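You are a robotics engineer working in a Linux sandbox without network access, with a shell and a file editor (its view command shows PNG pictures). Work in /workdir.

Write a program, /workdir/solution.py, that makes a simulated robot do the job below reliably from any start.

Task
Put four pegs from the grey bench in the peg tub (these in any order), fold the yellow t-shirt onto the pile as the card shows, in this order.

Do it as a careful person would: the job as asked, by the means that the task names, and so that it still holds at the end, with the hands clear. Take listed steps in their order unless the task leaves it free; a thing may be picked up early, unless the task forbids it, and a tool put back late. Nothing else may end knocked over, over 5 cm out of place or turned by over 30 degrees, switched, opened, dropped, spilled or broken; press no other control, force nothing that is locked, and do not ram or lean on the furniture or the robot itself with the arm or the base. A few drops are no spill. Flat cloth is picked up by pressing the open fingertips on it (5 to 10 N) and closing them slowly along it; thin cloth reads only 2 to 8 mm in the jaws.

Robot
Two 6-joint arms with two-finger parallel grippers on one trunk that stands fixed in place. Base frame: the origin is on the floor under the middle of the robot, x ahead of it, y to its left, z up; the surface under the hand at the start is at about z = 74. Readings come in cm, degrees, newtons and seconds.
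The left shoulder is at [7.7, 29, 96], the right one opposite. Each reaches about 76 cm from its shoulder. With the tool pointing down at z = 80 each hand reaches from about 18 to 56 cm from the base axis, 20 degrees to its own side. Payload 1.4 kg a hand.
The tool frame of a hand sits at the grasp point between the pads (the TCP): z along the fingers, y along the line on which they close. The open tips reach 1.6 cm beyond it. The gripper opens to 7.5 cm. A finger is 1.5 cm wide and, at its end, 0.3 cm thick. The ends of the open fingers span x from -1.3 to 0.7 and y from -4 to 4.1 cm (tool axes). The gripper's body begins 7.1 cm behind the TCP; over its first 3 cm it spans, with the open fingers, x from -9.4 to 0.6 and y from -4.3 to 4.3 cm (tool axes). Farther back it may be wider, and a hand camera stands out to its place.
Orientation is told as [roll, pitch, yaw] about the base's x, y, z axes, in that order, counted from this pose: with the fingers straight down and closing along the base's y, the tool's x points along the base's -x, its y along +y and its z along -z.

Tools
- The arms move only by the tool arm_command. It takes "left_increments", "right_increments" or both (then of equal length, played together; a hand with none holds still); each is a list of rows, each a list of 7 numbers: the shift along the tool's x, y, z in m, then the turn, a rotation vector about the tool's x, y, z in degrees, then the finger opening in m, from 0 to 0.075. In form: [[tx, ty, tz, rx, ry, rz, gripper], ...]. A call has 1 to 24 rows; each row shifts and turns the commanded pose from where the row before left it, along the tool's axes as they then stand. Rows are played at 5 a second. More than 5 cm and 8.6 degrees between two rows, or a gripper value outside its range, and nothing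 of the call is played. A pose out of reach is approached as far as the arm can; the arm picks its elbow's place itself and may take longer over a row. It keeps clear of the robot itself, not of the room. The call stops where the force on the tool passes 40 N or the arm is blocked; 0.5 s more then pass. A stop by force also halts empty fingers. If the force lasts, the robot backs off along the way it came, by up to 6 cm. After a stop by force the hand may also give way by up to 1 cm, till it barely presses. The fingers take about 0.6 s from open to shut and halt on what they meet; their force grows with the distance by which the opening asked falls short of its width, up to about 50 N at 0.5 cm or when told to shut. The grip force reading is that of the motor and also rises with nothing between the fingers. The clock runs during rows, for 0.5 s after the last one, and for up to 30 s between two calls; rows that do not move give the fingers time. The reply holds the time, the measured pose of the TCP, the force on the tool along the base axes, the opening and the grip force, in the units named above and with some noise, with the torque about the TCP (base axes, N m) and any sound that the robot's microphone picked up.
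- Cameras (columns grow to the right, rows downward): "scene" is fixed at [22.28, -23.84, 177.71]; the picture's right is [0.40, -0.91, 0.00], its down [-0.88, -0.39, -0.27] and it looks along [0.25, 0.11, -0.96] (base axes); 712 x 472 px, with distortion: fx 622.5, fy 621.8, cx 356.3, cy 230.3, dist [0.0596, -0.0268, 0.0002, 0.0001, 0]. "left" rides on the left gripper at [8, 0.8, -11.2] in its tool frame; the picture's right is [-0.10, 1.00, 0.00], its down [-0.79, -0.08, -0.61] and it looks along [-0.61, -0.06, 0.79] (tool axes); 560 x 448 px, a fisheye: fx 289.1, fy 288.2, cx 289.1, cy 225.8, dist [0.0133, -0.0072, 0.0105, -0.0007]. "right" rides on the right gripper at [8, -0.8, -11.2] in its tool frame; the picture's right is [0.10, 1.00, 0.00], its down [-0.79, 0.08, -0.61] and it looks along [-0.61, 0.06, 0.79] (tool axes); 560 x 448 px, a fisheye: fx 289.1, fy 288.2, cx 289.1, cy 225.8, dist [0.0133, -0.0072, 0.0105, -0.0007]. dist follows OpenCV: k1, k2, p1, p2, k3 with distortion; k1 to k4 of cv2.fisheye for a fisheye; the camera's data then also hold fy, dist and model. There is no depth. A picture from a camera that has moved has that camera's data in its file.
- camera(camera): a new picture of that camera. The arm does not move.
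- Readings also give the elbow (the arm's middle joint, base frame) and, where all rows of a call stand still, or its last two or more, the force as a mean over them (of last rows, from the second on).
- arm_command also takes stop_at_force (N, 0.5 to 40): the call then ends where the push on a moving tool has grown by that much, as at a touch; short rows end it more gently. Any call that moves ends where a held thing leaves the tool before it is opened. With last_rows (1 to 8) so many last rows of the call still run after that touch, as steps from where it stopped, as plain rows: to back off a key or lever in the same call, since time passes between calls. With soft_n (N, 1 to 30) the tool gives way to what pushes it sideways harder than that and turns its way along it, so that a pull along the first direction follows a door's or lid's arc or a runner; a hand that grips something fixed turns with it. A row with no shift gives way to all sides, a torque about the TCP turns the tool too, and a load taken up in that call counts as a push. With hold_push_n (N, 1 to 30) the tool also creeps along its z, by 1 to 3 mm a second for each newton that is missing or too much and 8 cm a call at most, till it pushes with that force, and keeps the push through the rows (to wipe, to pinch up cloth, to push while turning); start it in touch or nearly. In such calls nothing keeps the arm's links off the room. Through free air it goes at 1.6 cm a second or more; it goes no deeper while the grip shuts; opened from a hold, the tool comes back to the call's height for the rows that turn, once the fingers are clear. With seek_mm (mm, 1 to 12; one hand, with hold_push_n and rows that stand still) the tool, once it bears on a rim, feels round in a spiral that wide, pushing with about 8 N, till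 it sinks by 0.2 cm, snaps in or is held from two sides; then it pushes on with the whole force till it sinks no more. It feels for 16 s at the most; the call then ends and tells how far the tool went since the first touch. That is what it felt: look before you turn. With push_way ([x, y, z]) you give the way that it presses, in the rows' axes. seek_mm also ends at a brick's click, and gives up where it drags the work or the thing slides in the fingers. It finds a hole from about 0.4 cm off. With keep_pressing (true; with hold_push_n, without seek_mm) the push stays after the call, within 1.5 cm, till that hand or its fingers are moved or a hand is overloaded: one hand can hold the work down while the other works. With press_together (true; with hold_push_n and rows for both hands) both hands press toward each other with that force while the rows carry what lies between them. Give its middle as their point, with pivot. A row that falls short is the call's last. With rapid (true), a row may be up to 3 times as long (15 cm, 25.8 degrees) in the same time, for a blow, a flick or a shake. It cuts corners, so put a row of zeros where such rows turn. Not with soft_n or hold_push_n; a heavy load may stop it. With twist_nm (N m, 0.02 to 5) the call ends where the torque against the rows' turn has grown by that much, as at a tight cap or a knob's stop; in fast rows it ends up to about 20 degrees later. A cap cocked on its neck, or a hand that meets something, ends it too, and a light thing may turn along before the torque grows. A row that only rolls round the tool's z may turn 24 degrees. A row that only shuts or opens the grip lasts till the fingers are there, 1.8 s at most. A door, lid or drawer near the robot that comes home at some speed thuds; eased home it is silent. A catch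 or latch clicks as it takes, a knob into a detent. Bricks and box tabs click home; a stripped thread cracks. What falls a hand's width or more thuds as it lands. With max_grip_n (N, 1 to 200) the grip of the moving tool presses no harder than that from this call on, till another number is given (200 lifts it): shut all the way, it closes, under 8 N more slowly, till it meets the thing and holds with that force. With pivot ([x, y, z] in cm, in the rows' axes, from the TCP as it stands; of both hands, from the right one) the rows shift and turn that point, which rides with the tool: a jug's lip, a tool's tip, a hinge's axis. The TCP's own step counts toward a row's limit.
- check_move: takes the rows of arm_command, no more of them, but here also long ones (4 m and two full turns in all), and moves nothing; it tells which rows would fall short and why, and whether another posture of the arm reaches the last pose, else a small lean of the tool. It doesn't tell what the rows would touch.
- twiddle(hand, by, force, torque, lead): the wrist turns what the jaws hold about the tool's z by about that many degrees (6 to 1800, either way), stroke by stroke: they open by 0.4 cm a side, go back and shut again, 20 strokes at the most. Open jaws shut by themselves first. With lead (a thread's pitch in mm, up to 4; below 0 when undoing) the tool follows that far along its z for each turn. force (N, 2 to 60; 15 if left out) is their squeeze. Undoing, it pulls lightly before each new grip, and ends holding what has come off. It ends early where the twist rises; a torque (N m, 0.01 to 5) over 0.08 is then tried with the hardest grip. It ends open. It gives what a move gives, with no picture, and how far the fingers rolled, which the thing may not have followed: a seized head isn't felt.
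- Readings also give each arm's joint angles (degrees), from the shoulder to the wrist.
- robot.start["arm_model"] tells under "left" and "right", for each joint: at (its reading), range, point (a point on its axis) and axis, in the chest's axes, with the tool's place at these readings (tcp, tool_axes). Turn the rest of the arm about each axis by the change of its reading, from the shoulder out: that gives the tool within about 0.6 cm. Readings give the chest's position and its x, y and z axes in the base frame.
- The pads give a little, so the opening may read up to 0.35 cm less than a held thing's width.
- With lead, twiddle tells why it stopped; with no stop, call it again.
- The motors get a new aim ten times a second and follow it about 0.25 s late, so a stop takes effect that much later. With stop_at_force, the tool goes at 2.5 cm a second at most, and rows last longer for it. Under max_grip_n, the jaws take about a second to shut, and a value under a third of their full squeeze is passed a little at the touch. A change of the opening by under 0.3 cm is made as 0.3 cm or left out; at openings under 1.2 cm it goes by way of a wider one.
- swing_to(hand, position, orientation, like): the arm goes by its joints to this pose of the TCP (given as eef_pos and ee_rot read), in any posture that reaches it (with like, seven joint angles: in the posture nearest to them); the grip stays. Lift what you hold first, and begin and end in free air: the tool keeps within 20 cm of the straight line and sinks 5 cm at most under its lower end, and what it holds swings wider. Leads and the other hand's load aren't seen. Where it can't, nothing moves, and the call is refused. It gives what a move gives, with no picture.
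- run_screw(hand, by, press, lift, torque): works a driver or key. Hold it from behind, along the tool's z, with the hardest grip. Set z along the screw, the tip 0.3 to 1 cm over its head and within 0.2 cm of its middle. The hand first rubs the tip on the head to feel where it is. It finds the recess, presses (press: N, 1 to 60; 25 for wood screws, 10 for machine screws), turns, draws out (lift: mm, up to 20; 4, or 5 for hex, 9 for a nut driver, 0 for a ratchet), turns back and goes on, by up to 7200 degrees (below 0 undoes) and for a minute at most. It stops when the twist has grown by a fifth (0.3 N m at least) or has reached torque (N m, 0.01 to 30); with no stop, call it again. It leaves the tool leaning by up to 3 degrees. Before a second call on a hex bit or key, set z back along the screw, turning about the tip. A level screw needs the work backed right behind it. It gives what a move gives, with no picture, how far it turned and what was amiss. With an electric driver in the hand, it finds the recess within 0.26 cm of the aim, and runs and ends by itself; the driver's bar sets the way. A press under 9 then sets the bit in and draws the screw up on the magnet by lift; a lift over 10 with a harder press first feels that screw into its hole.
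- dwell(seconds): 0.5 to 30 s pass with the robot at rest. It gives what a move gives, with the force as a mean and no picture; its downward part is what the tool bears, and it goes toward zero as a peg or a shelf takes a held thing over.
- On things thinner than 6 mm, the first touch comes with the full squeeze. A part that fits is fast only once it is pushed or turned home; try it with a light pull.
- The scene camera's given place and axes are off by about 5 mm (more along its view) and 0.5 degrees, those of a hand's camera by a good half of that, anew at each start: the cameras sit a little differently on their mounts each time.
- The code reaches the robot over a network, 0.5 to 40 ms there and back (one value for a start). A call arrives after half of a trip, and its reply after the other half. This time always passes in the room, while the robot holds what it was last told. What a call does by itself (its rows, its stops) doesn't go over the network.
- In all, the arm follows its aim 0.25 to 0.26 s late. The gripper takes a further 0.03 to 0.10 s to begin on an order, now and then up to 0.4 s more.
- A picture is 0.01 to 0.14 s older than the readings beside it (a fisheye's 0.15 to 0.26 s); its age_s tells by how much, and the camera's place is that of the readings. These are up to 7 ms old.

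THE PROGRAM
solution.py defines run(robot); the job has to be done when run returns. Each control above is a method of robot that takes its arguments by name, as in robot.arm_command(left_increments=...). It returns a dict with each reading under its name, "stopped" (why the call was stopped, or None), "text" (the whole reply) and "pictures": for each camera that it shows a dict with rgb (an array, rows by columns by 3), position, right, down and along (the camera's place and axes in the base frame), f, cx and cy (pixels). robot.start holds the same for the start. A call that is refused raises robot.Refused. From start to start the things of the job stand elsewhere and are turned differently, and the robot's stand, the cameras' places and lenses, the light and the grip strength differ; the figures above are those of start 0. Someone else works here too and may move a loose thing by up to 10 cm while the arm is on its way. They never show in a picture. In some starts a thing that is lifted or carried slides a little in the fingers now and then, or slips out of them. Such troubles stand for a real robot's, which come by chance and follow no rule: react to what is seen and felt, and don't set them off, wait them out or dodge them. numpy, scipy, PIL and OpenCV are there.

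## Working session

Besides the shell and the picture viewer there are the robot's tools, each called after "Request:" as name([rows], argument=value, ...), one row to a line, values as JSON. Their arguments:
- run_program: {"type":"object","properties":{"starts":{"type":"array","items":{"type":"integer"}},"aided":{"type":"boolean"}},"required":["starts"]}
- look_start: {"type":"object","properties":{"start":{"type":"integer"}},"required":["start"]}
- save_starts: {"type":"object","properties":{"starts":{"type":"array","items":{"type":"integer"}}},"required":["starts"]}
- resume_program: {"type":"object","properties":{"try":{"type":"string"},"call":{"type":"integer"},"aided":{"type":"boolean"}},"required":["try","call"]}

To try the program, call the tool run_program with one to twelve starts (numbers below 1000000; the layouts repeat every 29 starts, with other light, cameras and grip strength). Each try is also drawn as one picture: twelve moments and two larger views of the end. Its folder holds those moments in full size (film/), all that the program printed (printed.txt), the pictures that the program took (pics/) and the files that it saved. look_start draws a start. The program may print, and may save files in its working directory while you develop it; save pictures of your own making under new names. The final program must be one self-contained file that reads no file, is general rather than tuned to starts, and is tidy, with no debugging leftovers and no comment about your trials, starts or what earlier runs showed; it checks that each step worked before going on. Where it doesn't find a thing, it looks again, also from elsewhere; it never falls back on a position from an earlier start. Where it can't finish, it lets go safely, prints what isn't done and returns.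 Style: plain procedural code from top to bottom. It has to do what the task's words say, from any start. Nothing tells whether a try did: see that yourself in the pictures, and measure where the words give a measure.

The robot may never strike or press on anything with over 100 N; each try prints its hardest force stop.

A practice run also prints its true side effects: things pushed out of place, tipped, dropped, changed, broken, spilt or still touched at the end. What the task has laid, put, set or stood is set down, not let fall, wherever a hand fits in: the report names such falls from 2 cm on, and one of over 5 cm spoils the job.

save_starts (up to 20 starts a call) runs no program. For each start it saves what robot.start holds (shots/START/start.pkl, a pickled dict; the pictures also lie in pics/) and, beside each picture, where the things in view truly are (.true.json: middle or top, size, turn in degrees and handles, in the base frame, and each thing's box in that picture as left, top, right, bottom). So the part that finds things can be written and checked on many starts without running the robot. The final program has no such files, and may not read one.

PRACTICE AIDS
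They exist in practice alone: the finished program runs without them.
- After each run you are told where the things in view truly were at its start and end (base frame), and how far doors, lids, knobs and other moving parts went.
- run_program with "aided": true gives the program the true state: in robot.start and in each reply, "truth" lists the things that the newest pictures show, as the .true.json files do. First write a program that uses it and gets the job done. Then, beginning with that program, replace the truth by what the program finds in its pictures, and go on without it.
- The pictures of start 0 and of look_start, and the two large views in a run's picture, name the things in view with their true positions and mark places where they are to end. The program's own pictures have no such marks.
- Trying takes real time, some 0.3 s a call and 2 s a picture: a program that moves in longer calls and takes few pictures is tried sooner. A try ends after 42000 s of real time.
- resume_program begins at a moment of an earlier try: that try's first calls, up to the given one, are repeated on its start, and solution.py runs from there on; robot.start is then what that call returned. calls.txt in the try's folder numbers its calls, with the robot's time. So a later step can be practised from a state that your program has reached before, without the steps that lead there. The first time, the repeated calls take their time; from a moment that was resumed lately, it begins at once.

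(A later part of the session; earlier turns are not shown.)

```bash
cd /workdir && cat src/b_sight.py src/c_bench.py
```

```text
# ---------------------------------------------------------------- seeing

def frame_of(picture):
    return np.stack([picture["right"], picture["down"], picture["along"]], 1)


def snapshot(hand):
    """A picture from a hand once it has come to rest, with the motor angles at which it was taken."""
    for _ in range(8):
        before = read_pose(hand)[0]
        state["reply"] = state["robot"].dwell(seconds=0.5)
        if norm(read_pose(hand)[0] - before) < 0.08:
            break
    if norm(lag(hand)) > 1.8:
        log("lagging", hand, lag(hand), aim_joints(hand), read_joints(hand))  #dev
        state["adrift"].add(hand)
    reply = state["robot"].camera(camera=hand)
    state["truth"] = reply.get("truth")  #dev
    picture = reply["pictures"][hand]
    place, frame = state["mount"][hand]
    axes = frame_of(picture) @ frame.T
    motors = solve(hand, picture["position"] - axes @ place, axes, limited=False)
    hidden = SHUT_FINGERS if width(hand) < 1.2 else OPEN_FINGERS
    view = dict(picture, hand=hand, motors=motors, hidden=hidden, other=read_joints(OTHER[hand]))
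    state.setdefault("views", []).append(dict(view, rgb=None, truth=state["truth"], ncall=CALLS[0]))  #dev
    return view


def lens(view):
    """Where the camera truly was, and its axes."""
    hand = view["hand"]
    tcp, axes = pose_of(hand, view["motors"] + state["offsets"][hand])
    place, frame = state["mount"][hand]
    return tcp + axes @ place, axes @ frame @ turned(state["skew"][hand])


def pixels(view, points):
    place, frame = lens(view)
    local = (points - place) @ frame
    side = norm(local[..., :2]) + 1e-9
    angle = np.minimum(np.arctan2(side, local[..., 2]), 1.3)
    spread = angle * np.polyval([*view["dist"][::-1], 1], angle ** 2)
    return local[..., :2] * (spread / side)[..., None] * (view["f"], view["fy"]) + (view["cx"], view["cy"])


def clear_field(view):
    """The part of a picture that shows the room and not the robot."""
    clear = np.zeros(view["rgb"].shape[:2], np.uint8)
    cv2.circle(clear, (int(view["cx"]), int(view["cy"])), int(view["f"] * 1.04), 1, -1)
    cv2.fillPoly(clear, [view["hidden"]], 0)
    middles = balls(OTHER[view["hand"]], view["other"])
    for pixel, size in zip(pixels(view, middles), (BALL_RADII + 3) / norm(middles - lens(view)[0])):
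        cv2.circle(clear, tuple(pixel.astype(int).tolist()), int(min(size, 1) * view["f"]), 0, -1)
    return cv2.erode(clear, np.ones((5, 5)), borderValue=0)


def is_grey(colours):
    red, green, blue = np.moveaxis(colours, -1, 0)
    return (abs(red - blue) < 0.11) & (abs(red - green) < 0.075)


def top_view(view, z):
    """A picture laid on the grid at this height, and how well each cell is seen.

    The colours are logarithms, with the bench at zero. Highlights are stretched, as the camera clips them.
    """
    place = lens(view)[0]
    points = at(GRID, z)
    where = pixels(view, points).astype(np.float32)
    colours = cv2.remap(view["rgb"].astype(np.float32), where, None, cv2.INTER_LINEAR)
    colours = np.log(colours + 8 * np.maximum(colours - 244, 0) + 4)
    colours = cv2.GaussianBlur(colours, (0, 0), 0.6) - state["tint"][view["hand"]]
    over_plate = place + (points - place) * (place[2] - PLATE[2]) / (place[2] - z)
    seen = (cv2.remap(clear_field(view), where, None, cv2.INTER_NEAREST) > 0) & ~on_plate(over_plate)
    distance = norm(points - place)
    quality = seen * (place[2] - z) / distance * (30 / np.maximum(distance, 30)) ** 2
    grey = colours[is_grey(colours) & (quality > 0.15), 1]
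    return colours - (np.percentile(grey, 40) if len(grey) else np.log(130)), quality


def mosaic(views, z):
    """One top view made of the best parts of several pictures."""
    colours, quality = top_view(views[0], z)
    for view in views[1:]:
        more, better = top_view(view, z)
        colours = np.where((better > quality)[..., None], more, colours)
        quality = np.maximum(quality, better)
    return colours, quality


def coloured(colours, name):
    red, green, blue = np.moveaxis(colours, -1, 0)
    if name == "red":
        return (red - green > 0.7) & (red - blue > 0.7)
    if name == "yellow":
        return (green - blue > 0.5) & (red > green) & (red - green < 0.6)
    if name == "green":
        return (green - red > 0.25) & (green > blue - 0.05)
    if name == "wood":
        return (red - blue > 0.26) & (red - green < 0.5) & (red > -0.7)
    return is_grey(colours) & (abs(green) < 0.3)


def outline(mask):
    contours = cv2.findContours(mask.astype(np.uint8), cv2.RETR_EXTERNAL, cv2.CHAIN_APPROX_NONE)[0]
    columns, rows = max(contours, key=len)[:, 0].T
    return GRID[rows, columns]


def covered(corners):
    """The cells inside the convex outline of these points."""
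    rows, columns = cell(corners)
    hull = cv2.convexHull(np.stack([columns, rows], 1).astype(np.int32))
    return cv2.fillPoly(np.zeros(GRID_X.shape, np.uint8), [hull], 1) > 0


def box_of(mask):
    """Middle, heading of the long side, length and breadth of the smallest rectangle round a mask."""
    middle, sides, angle = cv2.minAreaRect(outline(mask).astype(np.float32))
    return vec(*middle), angle + 90 * (sides[1] > sides[0]), max(sides) + CELL, min(sides) + CELL


def rim_of(mask, near=0.5, far=2.0):
    """The cells just round a mask."""
    return depth(mask).clip(-far, -near) == depth(mask)


def whole(mask, quality):
    return quality[rim_of(mask, 0, 0.6)].min() > 0.05


def find_tub(view):
    """The middle of the red tub, if this picture shows all of it."""
    colours, quality = top_view(view, TUB_SEEN)
    for patch in patches(closed(coloured(colours, "red") & (quality > 0), 3), 55)[:1]:
        inside = depth(covered(outline(patch)))
        if 4.3 < inside.max() < 7 and whole(patch, quality):
            return GRID[inside > inside.max() - 0.3].mean(0)


def find_sail(view, z=PILE_SEEN):
    """The top shirt of the pile and the middle of the white sail printed on it, if this picture shows the sail."""
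    colours, quality = top_view(view, z)
    for patch in patches(coloured(colours, "green") & (quality > 0), 120):
        top = opened(ndimage.binary_fill_holes(closed(patch, 2.5)), 1)
        sail = (depth(top) > 0.5) & (colours[..., 0] > 0.1) & (abs(colours[..., 0] - colours[..., 2]) < 0.2)
        if top.sum() * CELL ** 2 < 600 and 18 < sail.sum() * CELL ** 2 < 65 and whole(closed(sail, 1), quality):
            return top, GRID[sail].mean(0)


def slab_of(points):
    """Middle and heading of a patch, and how far its length and breadth are off a peg's."""
    spreads, ways = np.linalg.eigh(np.cov(points.T))
    return points.mean(0), heading(ways[:, 1]), abs(np.sqrt(12 * spreads) - (2.0, 7.9))


def find_pegs(view, pairs=False):
    """Middle and heading of each peg that lies on the bench in this picture: by itself, or else against another."""
    colours, quality = top_view(view, PEG_SEEN)
    pegs = []
    cloth = depth(state["shirt"] if pairs else opened(coloured(colours, "yellow"), 1.2)) > -0.5
    for patch in patches(closed(coloured(colours, "wood") & ~cloth & (quality > 0), 0.4), 26 if pairs else 6):
        if patch.sum() * CELL ** 2 > (55 if pairs else 26) or not whole(patch, quality):
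            continue
        points = GRID[patch]
        slabs = [slab_of(points)]
        if pairs:
            along = points @ unit(np.arange(0, 180, 10)).T
            halves = [half for share in (44, 50, 56) for half in (along > np.percentile(along, share, axis=0)).T]
            slabs = min(([slab_of(points[half]), slab_of(points[~half])] for half in halves),
                        key=lambda pair: norm(np.r_[pair[0][2], pair[1][2]]))
        bare = (is_grey(colours) | cloth & (not pairs))[rim_of(patch)].mean()
        if bare > (0.75 if pairs else 0.55) and all((off < (1.3, 1.6)).all() for _, _, off in slabs):
            pegs += [(middle, angle) for middle, angle, _ in slabs]
    return pegs


def viewpoint(hand, target, height, roll=0.0, least_tilt=0.0):
    """A posture with the TCP at this height whose camera has the target in its clear field."""
    facing = bearing(hand, target)
    axes = tool(facing + roll, np.arange(least_tilt, 71, 5.0), facing)
    sight, place = axes @ vec(-0.2, 0, 0.98), axes @ state["mount"][hand][0]
    joints = solve(hand, at(target, BENCH) - sight * (BENCH - height - place[:, 2:]) / sight[:, 2:] - place, axes)
    joints = joints[leeway(hand, joints) > 2]
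    return joints[0] if len(joints) else None


def look_from(hand, joints):
    travel({hand: joints}, opening=0, rest=2)
    return snapshot(hand)


# ---------------------------------------------------------------- getting to know the bench and the arms

def learn_tint(views):
    """Take the bench round the tub and the shirt for grey."""
    found = []
    for view in views:
        colours, quality = top_view(view, BENCH)
        for patch in patches((coloured(colours, "red") | coloured(colours, "yellow")) & (quality > 0.12), 50):
            found.append(np.median(colours[rim_of(patch, 2, 8) & (quality > 0)], 0))
    found = [tint - tint[1] for tint in found if abs(tint - tint[1]).max() < 0.27]
    if found:
        state["tint"][views[0]["hand"]] += np.median(found, 0)
    return bool(found)


def sight_lines(views):
    """Match the pegs, the tub and the sail between pictures: their places, and each picture's rays to them."""
    sightings = []
    for view in views:
        tub, sail = find_tub(view), find_sail(view)
        points = [at(middle, PEG_SEEN) for middle, _ in find_pegs(view)]
        points += [] if tub is None else [at(tub, TUB_SEEN)]
        sightings.append((view, np.reshape(points, (-1, 3)), None if sail is None else at(sail[1], PILE_SEEN)))
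    sails = [sail for _, _, sail in sightings if sail is not None]
    counts = np.array([len(points) for _, points, _ in sightings])
    if (counts > 1).sum() < 4 or not sails:
        raise Trouble("the pegs, the tub and the pile were not seen well enough")
    marks = sightings[np.where(counts > 5, 0, counts).argmax()][1]
    lines = []
    for view, points, sail in sightings:
        matches = [] if sail is None else [(sail, len(marks))]
        if len(points) > 1:
            shifts = (marks[:, None] - points).reshape(-1, 3) * (1, 1, 0)
            misses = norm((marks[:, None] - points - shifts[:, None, None]) * (1, 1, 9))
            misses = misses[(misses.min(1).clip(0, 3).sum(1) + 0.1 * norm(shifts)).argmin()]
            matches += [(point, miss.argmin()) for point, miss in zip(points, misses.T) if miss.min() < 2.5]
        if matches:
            place, frame = lens(view)
            lines.append((view, (np.array([m[0] for m in matches]) - place) @ frame, [m[1] for m in matches]))
    return np.vstack([marks, np.median(sails, 0)]), lines


def calibrate(views):
    """Find the errors of the joints and cameras that make all pictures agree; give the sail's place."""
    marks, lines = sight_lines(views)
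    blur = np.where(marks[:, 2] == TUB_SEEN, 0.018, 0.008)
    usual = np.r_[0, TUCKED]

    def misfit(guess):
        for hand, errors in zip(HANDS, guess[:18].reshape(2, 9)):
            state["offsets"][hand], state["skew"][hand] = errors[:6].copy(), errors[6:].copy()
        places = guess[18:].reshape(-1, 3)
        misses = [guess[:18] / np.tile([2.5] * 6 + [0.5, 0.2, 0.2], 2),
                  (places - marks)[:, 2] / np.where(marks[:, 2] == PEG_SEEN, 0.02, 0.5)]
        misses += [(pose_of(hand, usual + state["offsets"][hand])[0] - pose_of(hand, usual)[0]) / 0.7 for hand in HANDS]
        for view, rays, which in lines:
            place, frame = lens(view)
            rays = rays @ frame.T
            miss = place + rays * (places[which, 2:] - place[2]) / rays[:, 2:] - places[which]
            miss = miss[:, :2] / (blur[which] * norm(rays) ** 2 / -rays[:, 2])[:, None]
            misses.append((miss / (1 + norm(miss)[:, None] ** 2 / 6) ** 0.4).ravel())
        return np.concatenate(misses)

    fit = optimize.least_squares(misfit, np.r_[np.zeros(18), marks.ravel()], max_nfev=40)
    log("calibrated", len(lines), np.median(abs(misfit(fit.x))), fit.x[:18], fit.x[-3:])  #dev
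    misfit(fit.x)
    return fit.x[-3:]


def learn_bench(views):
    """Map where the bench is, and how high the card stands on it."""
    colours, quality = mosaic(views, BENCH)
    bare = (coloured(colours, "bench") | coloured(colours, "yellow")) & (quality > 0.02)
    bare = patches(closed(opened(closed(bare, 0.3), 1.5), 3), 1000)
    if not bare:
        raise Trouble("the bench was not made out")
    state["card"] = np.zeros(GRID_X.shape)
    printed = is_grey(colours) & (abs(colours[..., 1]) > 0.3) & (quality > 0.02) & (norm(GRID) > 45)
    shirts = closed(opened(coloured(colours, "yellow") | coloured(colours, "green"), 2.5), 3)
    for card in patches(closed(opened(closed(printed & (depth(shirts) < -1.5), 2.5), 3), 8), 300)[:1]:
        inward = heading(GRID[card].mean(0)) + np.arange(-25, 46)
        front = np.percentile(GRID[card][::5] @ unit(inward).T, 0.5, axis=0) + np.arange(-1, 8, CELL)[:, None]
        feet = placed(np.stack(choices(0, np.arange(-90, 90)), 1), front[..., None] * unit(inward), inward)
        behind, before = (card[cell(feet + side * unit(inward)[:, None])].sum(-1) for side in (0.6, -0.6))
        row, column = np.unravel_index((behind - before).argmax(), front.shape)
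        behind = GRID @ unit(inward[column]) - front[row, column]
        state["card"] = np.clip(CARD_SLOPE * behind, 0, 28) * (depth(card) > -2)
    state["bench"] = ndimage.binary_fill_holes(bare[0]) & (state["card"] == 0)


def find_pile(view):
    """Middle and collar's heading, length and breadth of the pile's top shirt, if this picture shows its full size.

    The points of its collar stand out beyond the outline that is found.
    """
    found = find_sail(view, state["pile_top"])
    if found:
        middle, angle, length, breadth = box_of(found[0])
        log("pile", middle, angle, length, breadth)  #dev
        if 20 < length < 23.5 and 16.6 < breadth < 19.5:
            angle = wrap(angle + 180 * ((found[1] - middle) @ unit(angle) > 0))
            return np.r_[middle + 0.6 * unit(angle), angle, length, breadth]


def map_things(clothes=1):
    """Bring the maps of heights, with or without the clothes, and of the bench's free places up to date."""
    middle, (angle, length, breadth) = state["pile"][:2], state["pile"][2:]
    along, across = (abs((GRID - middle) @ unit(angle + turn)) for turn in (0, 90))
    pile = (along < length / 2 + 1) & (across < breadth / 2 + 1)
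    tub = norm(GRID - state["tub"]) < TUB_RADIUS + 0.5
    set_heights(BENCH + np.max([state["card"], tub * TUB_HEIGHT, clothes * pile * (state["pile_top"] - BENCH),
                                clothes * state["shirt"] * state["heap"]], 0))
    state["free_of_tub"] = depth(state["bench"] & ~pile)
    state["free"] = depth(state["bench"] & ~pile & ~tub)
    state["obstacles"] = -depth(pile | (state["card"] > 0))


def sweep(hand, facings):
    """Pictures of the bench from a near and a far place in each of these directions."""
    park(OTHER[hand])
    stands = [solve(hand, at(BASE[hand][:2] + far * unit(facing), z), tool(facing, tilt))
              for facing in facings for far, z, tilt in ((25, 103, 6), (46, 101, 20))]
    return [look_from(hand, joints) for joints in stands if leeway(hand, joints) > 0]


def views_of(hand, target, stands):
    """Pictures of a place, taken one at a time from each (height, roll, tilt) that the hand can take."""
    park(OTHER[hand])
    for stand in stands:
        joints = viewpoint(hand, target, *stand)
        if joints is not None:
            yield look_from(hand, joints)


def nearest_hand(xy):
    return min(HANDS, key=lambda hand: norm(xy - BASE[hand][:2]))


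def seek(hand, find, place, what):
    """Look at a place, from elsewhere if need be, till this finder sees its thing."""
    for view in views_of(hand, place, ((96, 0, 0), (104, 0, 0), (98, 50, 0), (98, -50, 0), (112, 0, 20))):
        found = find(view)
        if found is not None:
            return found
    raise Trouble(f"{what} was not found")


def sails_in(views):
    return [found[1] for found in map(find_sail, views) if found]


def get_to_know():
    """Survey the bench, calibrate the arms, find the tub, the pile and the shirt; give the pictures taken."""
    views = []
    for hand, facings, more in (("right", (-50, -5, 40), (70,)), ("left", (5, -40), (45, -70))):
        seen = sweep(hand, facings)
        if not learn_tint(seen):
            seen += sweep(hand, more)
            if not learn_tint(seen):
                raise Trouble("the bench was not found")
        views += seen
    sails = sails_in(views)
    if not sails or min(sail[0] for sail in sails) < 25:
        views += sweep("right", (-90,))
        sails = sails_in(views)
    pegs = [middle for view in views for middle, _ in find_pegs(view)]
    if not sails or not pegs:
        raise Trouble("the pile and the pegs were not both found")

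    stands = ((100, 0, 0), (90, 70, 0), (100, 50, 15), (108, 0, 30), (100, -50, 15), (90, -70, 0), (88, 0, 20))
    close = []
    for hand in HANDS:
        close += views_of(hand, np.median(pegs, 0), stands)
        learn_tint([view for view in views + close if view["hand"] == hand])
    over_pile = list(views_of(nearest_hand(sails[0]), np.median(sails, 0), stands))
    sail = calibrate(views + close + over_pile)
    learn_bench(views)

    colours, quality = mosaic(views, BENCH + 2)
    near_bench = (depth(closed(state["bench"], 12)) > 0) & (state["card"] == 0) & (quality > 0.05)
    tub, shirt = (patches(coloured(colours, name) & near_bench, 50) for name in ("red", "yellow"))
    if not tub or not shirt:
        raise Trouble("the tub and the shirt were not both found")
    place = GRID[tub[0]].mean(0)
    state["bench"] |= (depth(tub[0]) > -4) & (state["card"] == 0)
    state.update(shirt=shirt[0], heap=6, pile_top=sail[2])
    piles = [pile for pile in map(find_pile, over_pile) if pile is not None]
    state["pile"] = np.median(piles, 0) if piles else seek(nearest_hand(sail[:2]), find_pile, sail[:2], "the pile")
    state["tub"] = seek(nearest_hand(place), find_tub, place, "the tub")
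    map_things()
    return views + close
```

```bash
cd /workdir && cat src/g_pile.py src/f_fold.py
```

```text
# ---------------------------------------------------------------- the pile

def plan_turn(fold, collar, surface, pile):
    """Postures for both hands: over the shirt's fold, on it, up to a pile's far edge, and down onto that pile."""
    middle, angle, length = pile[:2], pile[2], pile[3]
    inward, height = np.array([[-1.6, 23], [-1.6, 16.5], [4.4, 11.5], [10.4, 7], [16.4, 2.6], [length - 1.6, 1.2]]).T
    lay = at(middle + (length / 2 - inward[:, None]) * unit(angle), state["pile_top"] + height)
    back, height = np.array([[1.1, 4], [1.1, 0.3 - PRESS], [2, 6], [4, 13], [6, 20], [7, lay[0, 2] - surface]]).T
    lift = at(fold + back[:, None] * unit(collar), surface + height)
    path = np.concatenate([lift, np.linspace(lift[-1], lay[0], 5)[1:], lay[1:]])
    ahead = angle + wrap(collar - angle, 180)
    spin, tilt = (np.interp(np.arange(len(path)), (5, 9, 13), values)[:, None]
                  for values in (vec(0, 1, 1) * (angle - ahead), (0, 0.55, 1)))
    flip, lean, last_tilt = choices((90, -90), np.arange(0, 41, 5), (45, 35, 25))
    ways, costs = {}, {}
    for hand, side in zip(HANDS, (1, -1)):
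        axes = tool(ahead + flip, lean, ahead - 90 * side)[:, None]
        axes = turned(UP * spin) @ turned(at(unit(ahead - 90), 0) * tilt * last_tilt[:, None, None]) @ axes
        tips = path[:, :2] + 6.5 * side * unit(ahead + 90 + spin[:, 0])
        tcp = at(tips - 1.6 * axes[..., :2, 2], path[:, 2] + tip_drop(axes, 0))
        ways[hand] = np.concatenate([solve(hand, tcp[:, :2], axes[:, :2]), tilted(hand, tcp[:, 2:], axes[:, 2:])], 1)
        able = headroom(hand, ways[hand]).min(1) > -0.5
        ways[hand], costs[hand] = ways[hand][able], (lean ** 2 + 20 * (45 - last_tilt))[able]
        if not able.any():
            return None
    cost = costs["left"][:, None] + costs["right"]
    for pair in zip(*np.unravel_index(np.argsort(cost, None), cost.shape)):
        best = {hand: ways[hand][k] for hand, k in zip(HANDS, pair)}
        if gap(best).min() > 2.8:
            return [{hand: best[hand][part] for hand in HANDS} for part in (slice(2), slice(2, 10), slice(10, None))]


def easy_angle(place):
    """The heading, near to the one it had, in which the pile is easiest to push home from this place."""
    home = state["pile_home"]
    most = np.clip(0.6 * norm(home[:2] - place), 10, 20)
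    return home[2] + np.clip(wrap(heading(home[:2] - place) - home[2], 90), -most, most)


def can_turn(fold, collar, spare):
    """Whether both hands can lay the shirt on the pile where it stands, and could if it stood this much off."""
    offs = ((0, 0, 0), (0.6, -0.8, -1.5), (0.6, -0.8, 1.5), (-1, 0, 0))
    return all(plan_turn(fold, collar, BENCH, state["pile"] + spare * vec(*off, 0, 0)) for off in offs)


def plan_dock(fold, collar):
    """The nearest place and heading for the pile at which both hands can lay the shirt on it, with some to spare."""
    pile = state["pile"]
    middle, angle = sampled(np.arange(-40, 41, 5.0), 40000)
    rim = np.stack(choices((-0.5, 0, 0.5), (-0.5, 0, 0.5)), 1) * pile[3:]
    shares = np.linspace(0.2, 1, 5)[:, None]
    way = cell(placed(rim, pile[:2] + (middle - pile[:2]) * shares[..., None], pile[2] + (angle - pile[2]) * shares))
    room = -depth(state["shirt"] | (state["card"] > 0) | (norm(GRID - state["tub"]) < TUB_RADIUS))[way].max((0, 2))
    hang = placed(vec((pile[3] / 2 + 2, 6.5), (pile[3] / 2 + 6, 10), (pile[3] / 2 + 6, -10)), middle, angle)
    cost = norm(middle - pile[:2]) + 0.6 * abs(angle - easy_angle(middle)) + 3 * short_of(room, 4) + 99 * (room < 1)
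    cost += 3 * short_of(depth(state["bench"])[way][-1], 3).max(1) + 3 * short_of(middle[:, 0], 43 + 0.15 * abs(angle))
    cost += 0.5 * state["card"][cell(hang)].max(1) + 5 * short_of(-norm(hang[:, 0] - BASE["left"][:2]), -73)
    try:
        for _ in range(200):
            best = cost.argmin()
            state["pile"] = np.r_[middle[best], angle[best], pile[3:]]
            map_things()
            if can_turn(fold, collar, 2):
                log("dock", middle[best], angle[best], cost[best])  #dev
                return middle[best], angle[best]
            cost[(norm(middle - middle[best]) < 3) & (abs(angle - angle[best]) < 12)] = np.inf
    finally:
        state["pile"] = pile
        map_things()
    raise Trouble("there is no place where both hands reach the pile")


def plan_slide_of_pile(hand, spots, yaws, leans, height):
    """Cost and postures that take the open, level fingertips through these spots with the best of these yaws."""
    axes = tool(yaws[..., None], leans[:, None])
    ways = solve(hand, at(spots[:, None] - 1.6 * axes[..., :2, 2], height + tip_drop(axes, WIDE)), axes)
    cost = abs(leans[:, None]) + short_of(ways[..., 2], 35) + 0.05 * abs(ways[..., 5])
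    cost[headroom(hand, ways) < -0.5] = np.inf
    best = cost.min(2).mean(1).argmin()
    return cost[best].min(1).mean(), ways[best, np.arange(len(spots)), cost[best].argmin(1)]


def easiest_slide(*task):
    options = {hand: plan_slide_of_pile(hand, *task) for hand in HANDS}
    hand = min(HANDS, key=lambda hand: options[hand][0])
    return options[hand][0], hand, options[hand][1]


def fetch_pile(fold, collar):
    """Press on the pile and draw it over the bench, till both hands can lay the shirt on it."""
    goal = None
    for _ in range(10):
        middle, angle = state["pile"][:2], state["pile"][2]
        if can_turn(fold, collar, 0.3):
            return
        if goal is None or norm(goal[0] - middle) < 1.5:
            goal = plan_dock(fold, collar)
        shift = unit(heading(goal[0] - middle)) * min(norm(goal[0] - middle) + 1.8, 16)
        shares = np.linspace(0, 1, 5)
        yaw, sign = choices(np.arange(-180, 180, 10), (1, -1))
        yaws = yaw[:, None] + np.clip(1.2 * wrap(goal[1] - angle), -20, 20) * shares
        for nearer in (0, 2, 4):
            spots = middle - nearer * unit(bearing(nearest_hand(middle), middle)) + shift * shares[:, None]
            cost, hand, way = easiest_slide(spots, yaws, sign[:, None] * np.arange(0, 54, 3.0), state["pile_top"] - DRAG_PRESS)
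            if np.isfinite(cost):
                break
        else:
            raise Trouble("the pile is out of reach")
        park(OTHER[hand])
        travel({hand: shifted(hand, way[0], 5 * UP)}, opening=WIDE)
        press({hand: way[0]}, DRAG_PRESS)
        move({hand: shifted(hand, way[1:], aim_point(hand) - pose_of(hand, way[0])[0])}, step=2, rest=1)
        log("dragged", hand, middle, shift, lag(hand))  #dev
        rise([hand], 6)
        state["pile"] = seek(nearest_hand(middle + shift), find_pile, middle + shift, "the pile")
        tell("slid")  #dev
        map_things()
    raise Trouble("the pile could not be drawn within reach")


def see_stack():
    """Middle, heading, length and breadth of the shirt that lies on the pile."""
    state["shirt"] = norm(GRID - state["pile"][:2]) < 5
    see_shirt(state["pile_top"] + 1.5)
    middle, angle, *sides = box_of(opened(state["shirt"], 2))
    off = wrap(angle - state["pile"][2], 90)
    tell("stack")  #dev
    return np.r_[middle, state["pile"][2] + off, sides[::-1] if abs(wrap(angle - state["pile"][2], 180)) > 45 else sides]


def put_on_pile(fold, collar):
    """Hang the shirt from the corners of its fold and lay it on the pile, which turns it over; again if it lies off."""
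    surface, target = BENCH, state["pile"].copy()
    for _ in range(3):
        planned = plan_turn(fold, collar, surface, target)
        if not planned:
            break
        plans, over, down = planned
        approach(plans, 4, surface + 1.2)
        pinch(plans, 4)
        move(over, step=3, rest=3)
        state["robot"].camera(camera="scene")  #dev
        move(down, step=2.2, rest=1)
        log("laid", *[lag(h) for h in HANDS], *[width(h) for h in HANDS])  #dev
        grip(HANDS, 2.2, rest=1)
        move({hand: [shifted(hand, aim_joints(hand), at(-4 * unit(target[2]), 2.5))] for hand in HANDS}, step=2)
        rise(HANDS, 6)
        off = see_stack() - state["pile"]
        log("off", off, lies_neat())  #dev
        if norm(off[:2]) < 1.2 and abs(off[2]) < 5:
            return off
        target[:3] -= 0.8 * np.clip(off[:3], (-3, -3, -8), (3, 3, 8))
        surface, collar = state["pile_top"], state["pile"][2] + off[2]
        fold, collar = find_fold(state["pile"][:2] + off[:2] - 11 * unit(collar), collar)
    if surface == BENCH:
        raise Trouble("the folded shirt cannot be brought to the pile")
    return off


def plan_push(shift, sideways):
    """Cost, hand, postures and heading of the push that takes the pile farthest along this shift, and what it does.

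    The part of the shift across the pile counts so many times more.
    """
    middle, angle = state["pile"][:2], state["pile"][2]
    shares, leans = np.linspace(0, 1, 5), np.stack([np.linspace(-22, -43, 8), np.linspace(46, 60, 8)])
    options = []
    for normal, half in zip(angle + np.arange(0, 360, 90), state["pile"][[3, 4, 3, 4]] / 2):
        slant = np.clip(wrap(heading(shift) - normal), -28, 28)
        way_on = unit(normal + slant)
        for far in (min(shift @ way_on, 14), min(shift @ way_on / 2, 7)):
            spins = np.clip(wrap(easy_angle(middle) - angle), -1.3 * far, 1.3 * far) * shares
            spots = middle + far * shares[:, None] * way_on
            spots -= half / np.cos(np.radians(slant)) * unit(normal + slant + spins)
            spots, yaws = np.vstack([spots[0] - 4 * unit(normal), spots]), normal + np.r_[0, spins]
            if far > 1.2:
                cost, hand, way = easiest_slide(spots, np.stack([yaws + 180, yaws]), leans, BENCH)
                left_over = shift - far * way_on
                cost = cost / 10 + norm(left_over) + sideways * abs(left_over @ unit(angle + 90))
                options.append((cost, hand, way, normal + spins[-1], np.r_[far * way_on, spins[-1], 0, 0]))
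    return min(options, key=lambda option: option[0], default=[np.inf] * 5)


def push_pile_home(off):
    """Push the pile by the edge of its lowest shirt back to where it stood; the shirt on it lies this much off.

    It goes sideways first, nearer to the robot, and outward last, as it cannot be reached from behind out there.
    """
    home = state["pile_home"]
    nearer = np.clip(0.45 * (norm(home[:2] - BASE[nearest_hand(home[:2])][:2]) - 42), 0, 9)
    state["heap"] = 8
    for attempt in range(14):
        shift, angle = home[:2] - state["pile"][:2], state["pile"][2]
        if norm(shift) < 2.5 + 0.1 * attempt:
            return
        map_things(clothes=0)
        plans = [plan_push(shift - nearer * unit(angle), 3)] if abs(shift @ unit(angle + 90)) > 3 else []
        plans.append(plan_push(shift - 0.15 * nearer * unit(heading(shift)), 0))
        map_things()
        cost, hand, way, normal, step = next((plan for plan in plans if np.isfinite(plan[0])), plans[0])
        if np.isinf(cost):
            break
        park(OTHER[hand])
        travel({hand: shifted(hand, way[0], 8 * UP)}, opening=WIDE)
        move({hand: way[:1]}, step=2.5, rest=1)
        move({hand: shifted(hand, way[1:], -UP * min(lag(hand)[2], 0))}, step=2, rest=1)
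        log("pushed", hand, way[0], normal, step, lag(hand))  #dev
        move({hand: [shifted(hand, aim_joints(hand), at(-3.5 * unit(normal), 1))]}, step=2)
        rise([hand], 8)
        state["pile"] = state["pile"] + step
        state["pile"][:3] = (see_stack() - off)[:3]
        log("pile now", state["pile"])  #dev
        map_things()
    if norm(state["pile"][:2] - home[:2]) > 4:
        raise Trouble("the pile is not back in its place")


# ---------------------------------------------------------------- the job

def run(robot):
    robot = Counted(robot)  #dev
    wake(robot)
    steps = ["put the pegs in the tub", "fold the shirt", "lay the shirt on the pile", "put the pile and the tub back"]
    try:
        views = get_to_know()
        state.update(home=state["tub"], pile_home=state["pile"].copy())
        checkpoint("known")  #dev
        stow_pegs(views)
        steps.pop(0)
        state["spread"] = hem, collar = plan_spread()
        clear_tub_from(work_area(hem, collar))
        state["heap"] = 0
        map_things()
        checkpoint("pegs")  #dev
        fold, collar = fold_shirt()
        steps.pop(0)
        fetch_pile(fold, collar)
        checkpoint("docked")  #dev
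        off = put_on_pile(fold, collar)
        checkpoint("pile")  #dev
        steps.pop(0)
        push_pile_home(off)
        put_tub_back()
        steps.pop(0)
        for hand in HANDS:
            park(hand)
    except (Trouble, robot.Refused) as trouble:
        log(traceback.format_exc())  #dev
        let_go()
        print(f"Stopped, as {trouble}. Not done: {'; '.join(steps)}.")
    except Exception:  #dev
        log(traceback.format_exc())  #dev
    pickle.dump(state.get("views"), open("views.pkl", "wb"))  #dev
# ---------------------------------------------------------------- folding

def edges(hem, collar, stations):
    """How far the shirt reaches to either side of its middle line, at these distances from its hem."""
    across = np.arange(-30, 30, CELL)
    inside = state["shirt"][cell(placed(np.stack(choices(stations, across), 1), hem, collar))].reshape(len(across), -1)
    return np.stack([across[inside.argmax(0)], across[::-1][inside[::-1].argmax(0)]]) * inside.any(0)


def ends(hem, collar, places):
    """Where the shirt begins and ends along its length, at these distances from its middle line."""
    return 20 - edges(hem + 20 * unit(collar), collar + 90, places)[::-1]


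def reach_of(hem, collar, side, stations):
    return side * edges(hem, collar, stations)[int(side > 0)]


def widest(hem, collar, side, stations):
    """How far the shirt reaches out on this side within these distances from its hem, and at which distance."""
    reaches = ndimage.uniform_filter1d(reach_of(hem, collar, side, stations), 3)
    return reaches.max(), stations[reaches > reaches.max() - 0.7].mean()


def middle_line(hem, collar, halves):
    """The middle of the hem and the heading of the collar, measured from the sides that are {side: this far out}."""
    stations = np.arange(8, 24.0 if min(halves.values()) > 12 else 34.0)
    for _ in range(2):
        middles = np.mean([side * (reach_of(hem, collar, side, stations) - half) for side, half in halves.items()], 0)
        slope, offset = np.polyfit(stations, middles, 1)
        hem, collar = hem + offset * unit(collar + 90), collar + np.degrees(np.arctan(slope))
    return hem + np.median(ends(hem, collar, np.arange(-5, 6.0))[0]) * unit(collar), collar


def arc(shift, height, landing):
    """Distances and heights along an arc that ends this far above the bench."""
    shares = np.linspace(0, 1, 13)[1:]
    return shift * (1 - np.cos(np.pi * shares)) / 2, height * np.sin(np.pi * shares) ** 1.3 + landing * shares


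def plan_flap(hand, spot, way, shift, tilt):
    """Cost, pinch and postures that take an edge at a spot over in an arc, the tool tilting back toward the fold."""
    costs, plans = (values[:150] for values in pinch_options(hand, spot, way + 90, 1, 180))
    along, height = arc(shift, 0.36 * shift, 0.5)
    tilts = turned(at(unit(way + 90), 0) * np.linspace(0, tilt, len(along) + 1)[1:, None])
    axes = tilts @ pose_of(hand, plans[:, 1])[1][:, None]
    tips = spot + along[:, None] * unit(way)
    ways = tilted(hand, at(tips - 1.6 * axes[..., :2, 2], BENCH + height + tip_drop(axes, 0.3)), axes)
    forced = np.degrees(np.arccos((pose_of(hand, ways)[1][..., 2] * axes[..., 2]).sum(-1).clip(-1, 1))).max(1)
    costs = np.where(headroom(hand, ways).min(1) > -0.5, costs + forced, np.inf)
    best = np.argsort(costs)[:1]
    return costs[best].min(initial=np.inf), plans[best], ways[best]


def fold_edge(hem, collar, side, stations, line, slant, tilt):
    """Take the shirt's side, where it is widest within these distances from the hem, over a fold at this line."""
    for again in range(3):
        outer, station = widest(hem, collar, side, stations)
        if outer < line + 2.8:
            return
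        spot = placed(vec((station, side * (outer - 1.1))), hem, collar)[0]
        shift = 2 * (max(outer, BREADTH / 2 + 2 * (tilt > 0) - 2 * again) - line) - 3.8
        options = {(hand, less): plan_flap(hand, spot, collar - (90 - slant) * side, shift, tilt - less)
                   for hand in HANDS for less in {0, tilt / 2, tilt}}
        hand, less = min(options, key=lambda option: options[option][0] + option[1])
        cost, plans, ways = options[hand, less]
        log("flap", hand, side, station, outer, line, shift, tilt - less, cost)  #dev
        if np.isinf(cost):
            raise Trouble("a fold is out of reach")
        plans = {hand: plans[0]}
        park(OTHER[hand])
        found = approach(plans, PINCH)[hand]
        pinch(plans)
        move({hand: shifted(hand, ways[0], found)}, step=3, rest=1)
        back = -pose_of(hand, aim_joints(hand))[1][:, 2]
        move({hand: [shifted(hand, aim_joints(hand), UP * (tilt - less) / 60)]}, opening=2.5, rest=1)
        move({hand: [shifted(hand, aim_joints(hand), 4 * back)]}, step=2)
        rise([hand], 5)
        see_shirt()
        log("edges", edges(hem, collar, np.arange(2, 40, 6.0)))  #dev
    raise Trouble("a side would not stay folded")


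def fold_sides(hem, collar):
    """Fold each side in, at the hem so far that the chest will hide it, then by the sleeve; give the middle line."""
    corner, sleeve = np.arange(2, 3.1, 0.5), np.arange(25, 37.0)
    fold_edge(hem, collar, 1, corner, AT_HEM, 0, 0)
    hem, collar = middle_line(hem, collar, {-1: BREADTH / 2})
    fold_edge(hem, collar, 1, sleeve, AT_SLEEVE, 12, 45)
    hem, collar = middle_line(hem, collar, {-1: BREADTH / 2})
    fold_edge(hem, collar, -1, corner, AT_HEM, 0, 0)
    first = np.median(reach_of(hem, collar, 1, sleeve))
    log("first", first)  #dev
    fold_edge(hem, collar, -1, sleeve, AT_SLEEVE + np.clip(AT_SLEEVE - first, -0.7, 0.5), 12, 45)
    return middle_line(hem, collar, {1: AT_SLEEVE, -1: AT_SLEEVE})


def plan_hem_fold(spots, collar, shift, draw):
    """Pinches at these spots, and the postures that lift them to draw the shirt back, then roll them over."""
    along = arc(shift, 0, 0)[0]
    height = np.interp(along, (0, 2.5, 8, shift - 7, shift - 2.5, shift), (0, 4, 6.5, 7, 5, 1.5))
    along = short_of(draw, along)
    path = at(along[:, None] * unit(collar), np.maximum(height, 2.2 * draw * (1 - along / 24)))
    plans = plan_pinches(dict(zip(HANDS, spots)), dict(zip(HANDS, (collar + 135, collar - 135))), fussy=1)
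    yaws = plans and {hand: level_yaw(hand, plans[hand][1]) + spin for hand, spin in zip(HANDS, (-70, 70))}
    landings = plans and plan_pinches(dict(zip(HANDS, spots + path[-1, :2])), yaws, 1.5, 360)
    log("hem fold", spots, shift, draw, bool(plans), bool(landings))  #dev
    shares = np.linspace(0, 1, len(path) + 1)[1:, None]
    for splay in (0, 6, 12, 18, 24) if landings else ():
        ways = {}
        for hand, side in zip(HANDS, (-1, 1)):
            both = np.array([plans[hand][1], landings[hand][1]])
            first, last = pose_of(hand, both)[0]
            points = first + path + (last - first - at(path[-1, :2], 0)) * shares + PRESS * UP
            apart = turned(at(-side * unit(collar), 0) * splay * np.sin(np.pi * shares).clip(0, 0.6) / 0.6)
            ways[hand] = tilted(hand, points, apart @ pose_of(hand, between(both, shares[:, 0]))[1])
        if gap(ways).min() > 2.2:
            return plans, ways


def fold_hem(hem, collar):
    """Fold the hem up to the collar by its corners, first drawing the shirt back where it lies too near the robot."""
    sides = edges(hem, collar, np.arange(1.5, 4)).mean(1)
    sides = sides.mean() + max(np.ptp(sides) / 2 - 1.2, 5.5) * vec(-1, 1)
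    corners = placed(np.stack([ends(hem, collar, sides)[0].clip(-1.5, 2) + 1.4, sides], 1), hem, collar)
    too_near = 24.5 - (corners + HEM_SHIFT * unit(collar))[:, 0].min()
    draw = np.clip(max(too_near, LENGTH - 4 - brink_from(hem, collar)), 0, 9)
    for inset, more in itertools.product(range(5), (0, 2)):
        planned = plan_hem_fold(corners + inset * unit(collar), collar, HEM_SHIFT - 2 * inset, draw + more)
        if planned:
            break
    else:
        raise Trouble("the hem fold is out of reach")
    plans, ways = planned
    found = approach(plans, PINCH)
    pinch(plans)
    move({hand: shifted(hand, ways[hand], found[hand]) for hand in HANDS}, step=3, rest=1)
    release(HANDS)
    state["shirt"] = norm(GRID - hem - (32 - draw) * unit(collar)) < 5


def find_fold(place, collar):
    """The middle of the fold of a shirt that is folded in half about here, and the heading from it."""
    across = np.arange(-6, 6.5, 0.5)
    for _ in range(2):
        place = place + np.median(edges(place, collar, np.arange(3, 12.0)).mean(0)) * unit(collar + 90)
        slope, offset = np.polyfit(across, ends(place, collar, across)[0], 1)
        place, collar = place + offset * unit(collar), collar - np.degrees(np.arctan(slope))
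    return place, collar


def lies_neat():
    """Whether the shirt is square and of the size on the card, with nothing sticking out.

    What hangs over the bench's edge is not seen, and is missing from its length.
    """
    middle, angle, *sides = box_of(opened(state["shirt"], 2.5))
    spots = abs((GRID[state["shirt"]] - middle) @ unit(angle + vec(0, 90)).T)
    out = (spots - vec(*sides) / 2).max()
    log("neat", vec(*sides), out, 100 * len(spots) * CELL ** 2 / np.prod(sides))  #dev
    sides[0] += 1.0 * (state["shirt"] & ~state["bench"]).any()
    return abs(sides - FOLDED).max() < 2.4 and out < 1.5 and len(spots) * CELL ** 2 > 0.8 * np.prod(sides)


def fold_shirt():
    """Spread the shirt and fold it to the size of those on the pile, anew if need be; give its fold and heading."""
    for attempt in range(FOLD_TRIES):
        hem, collar = spread_shirt()
        checkpoint("flat")  #dev
        try:
            hem, collar = fold_sides(hem, collar)
            checkpoint("sides")  #dev
            fold_hem(hem, collar)
            see_shirt(BENCH + 1.2)
            fold, collar = find_fold(hem + ends(hem, collar, np.zeros(1))[0] * unit(collar), collar)
            log("packet", fold, collar, edges(fold, collar, np.arange(1, 24, 3.0)), ends(fold, collar, np.arange(-8, 9, 4.0)))  #dev
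            checkpoint("hem")  #dev
            if lies_neat() or attempt == FOLD_TRIES - 1:
                return fold, collar
        except Trouble as trouble:
            log("trouble", trouble)  #dev
            let_go()
    raise Trouble("the shirt could not be folded")
```

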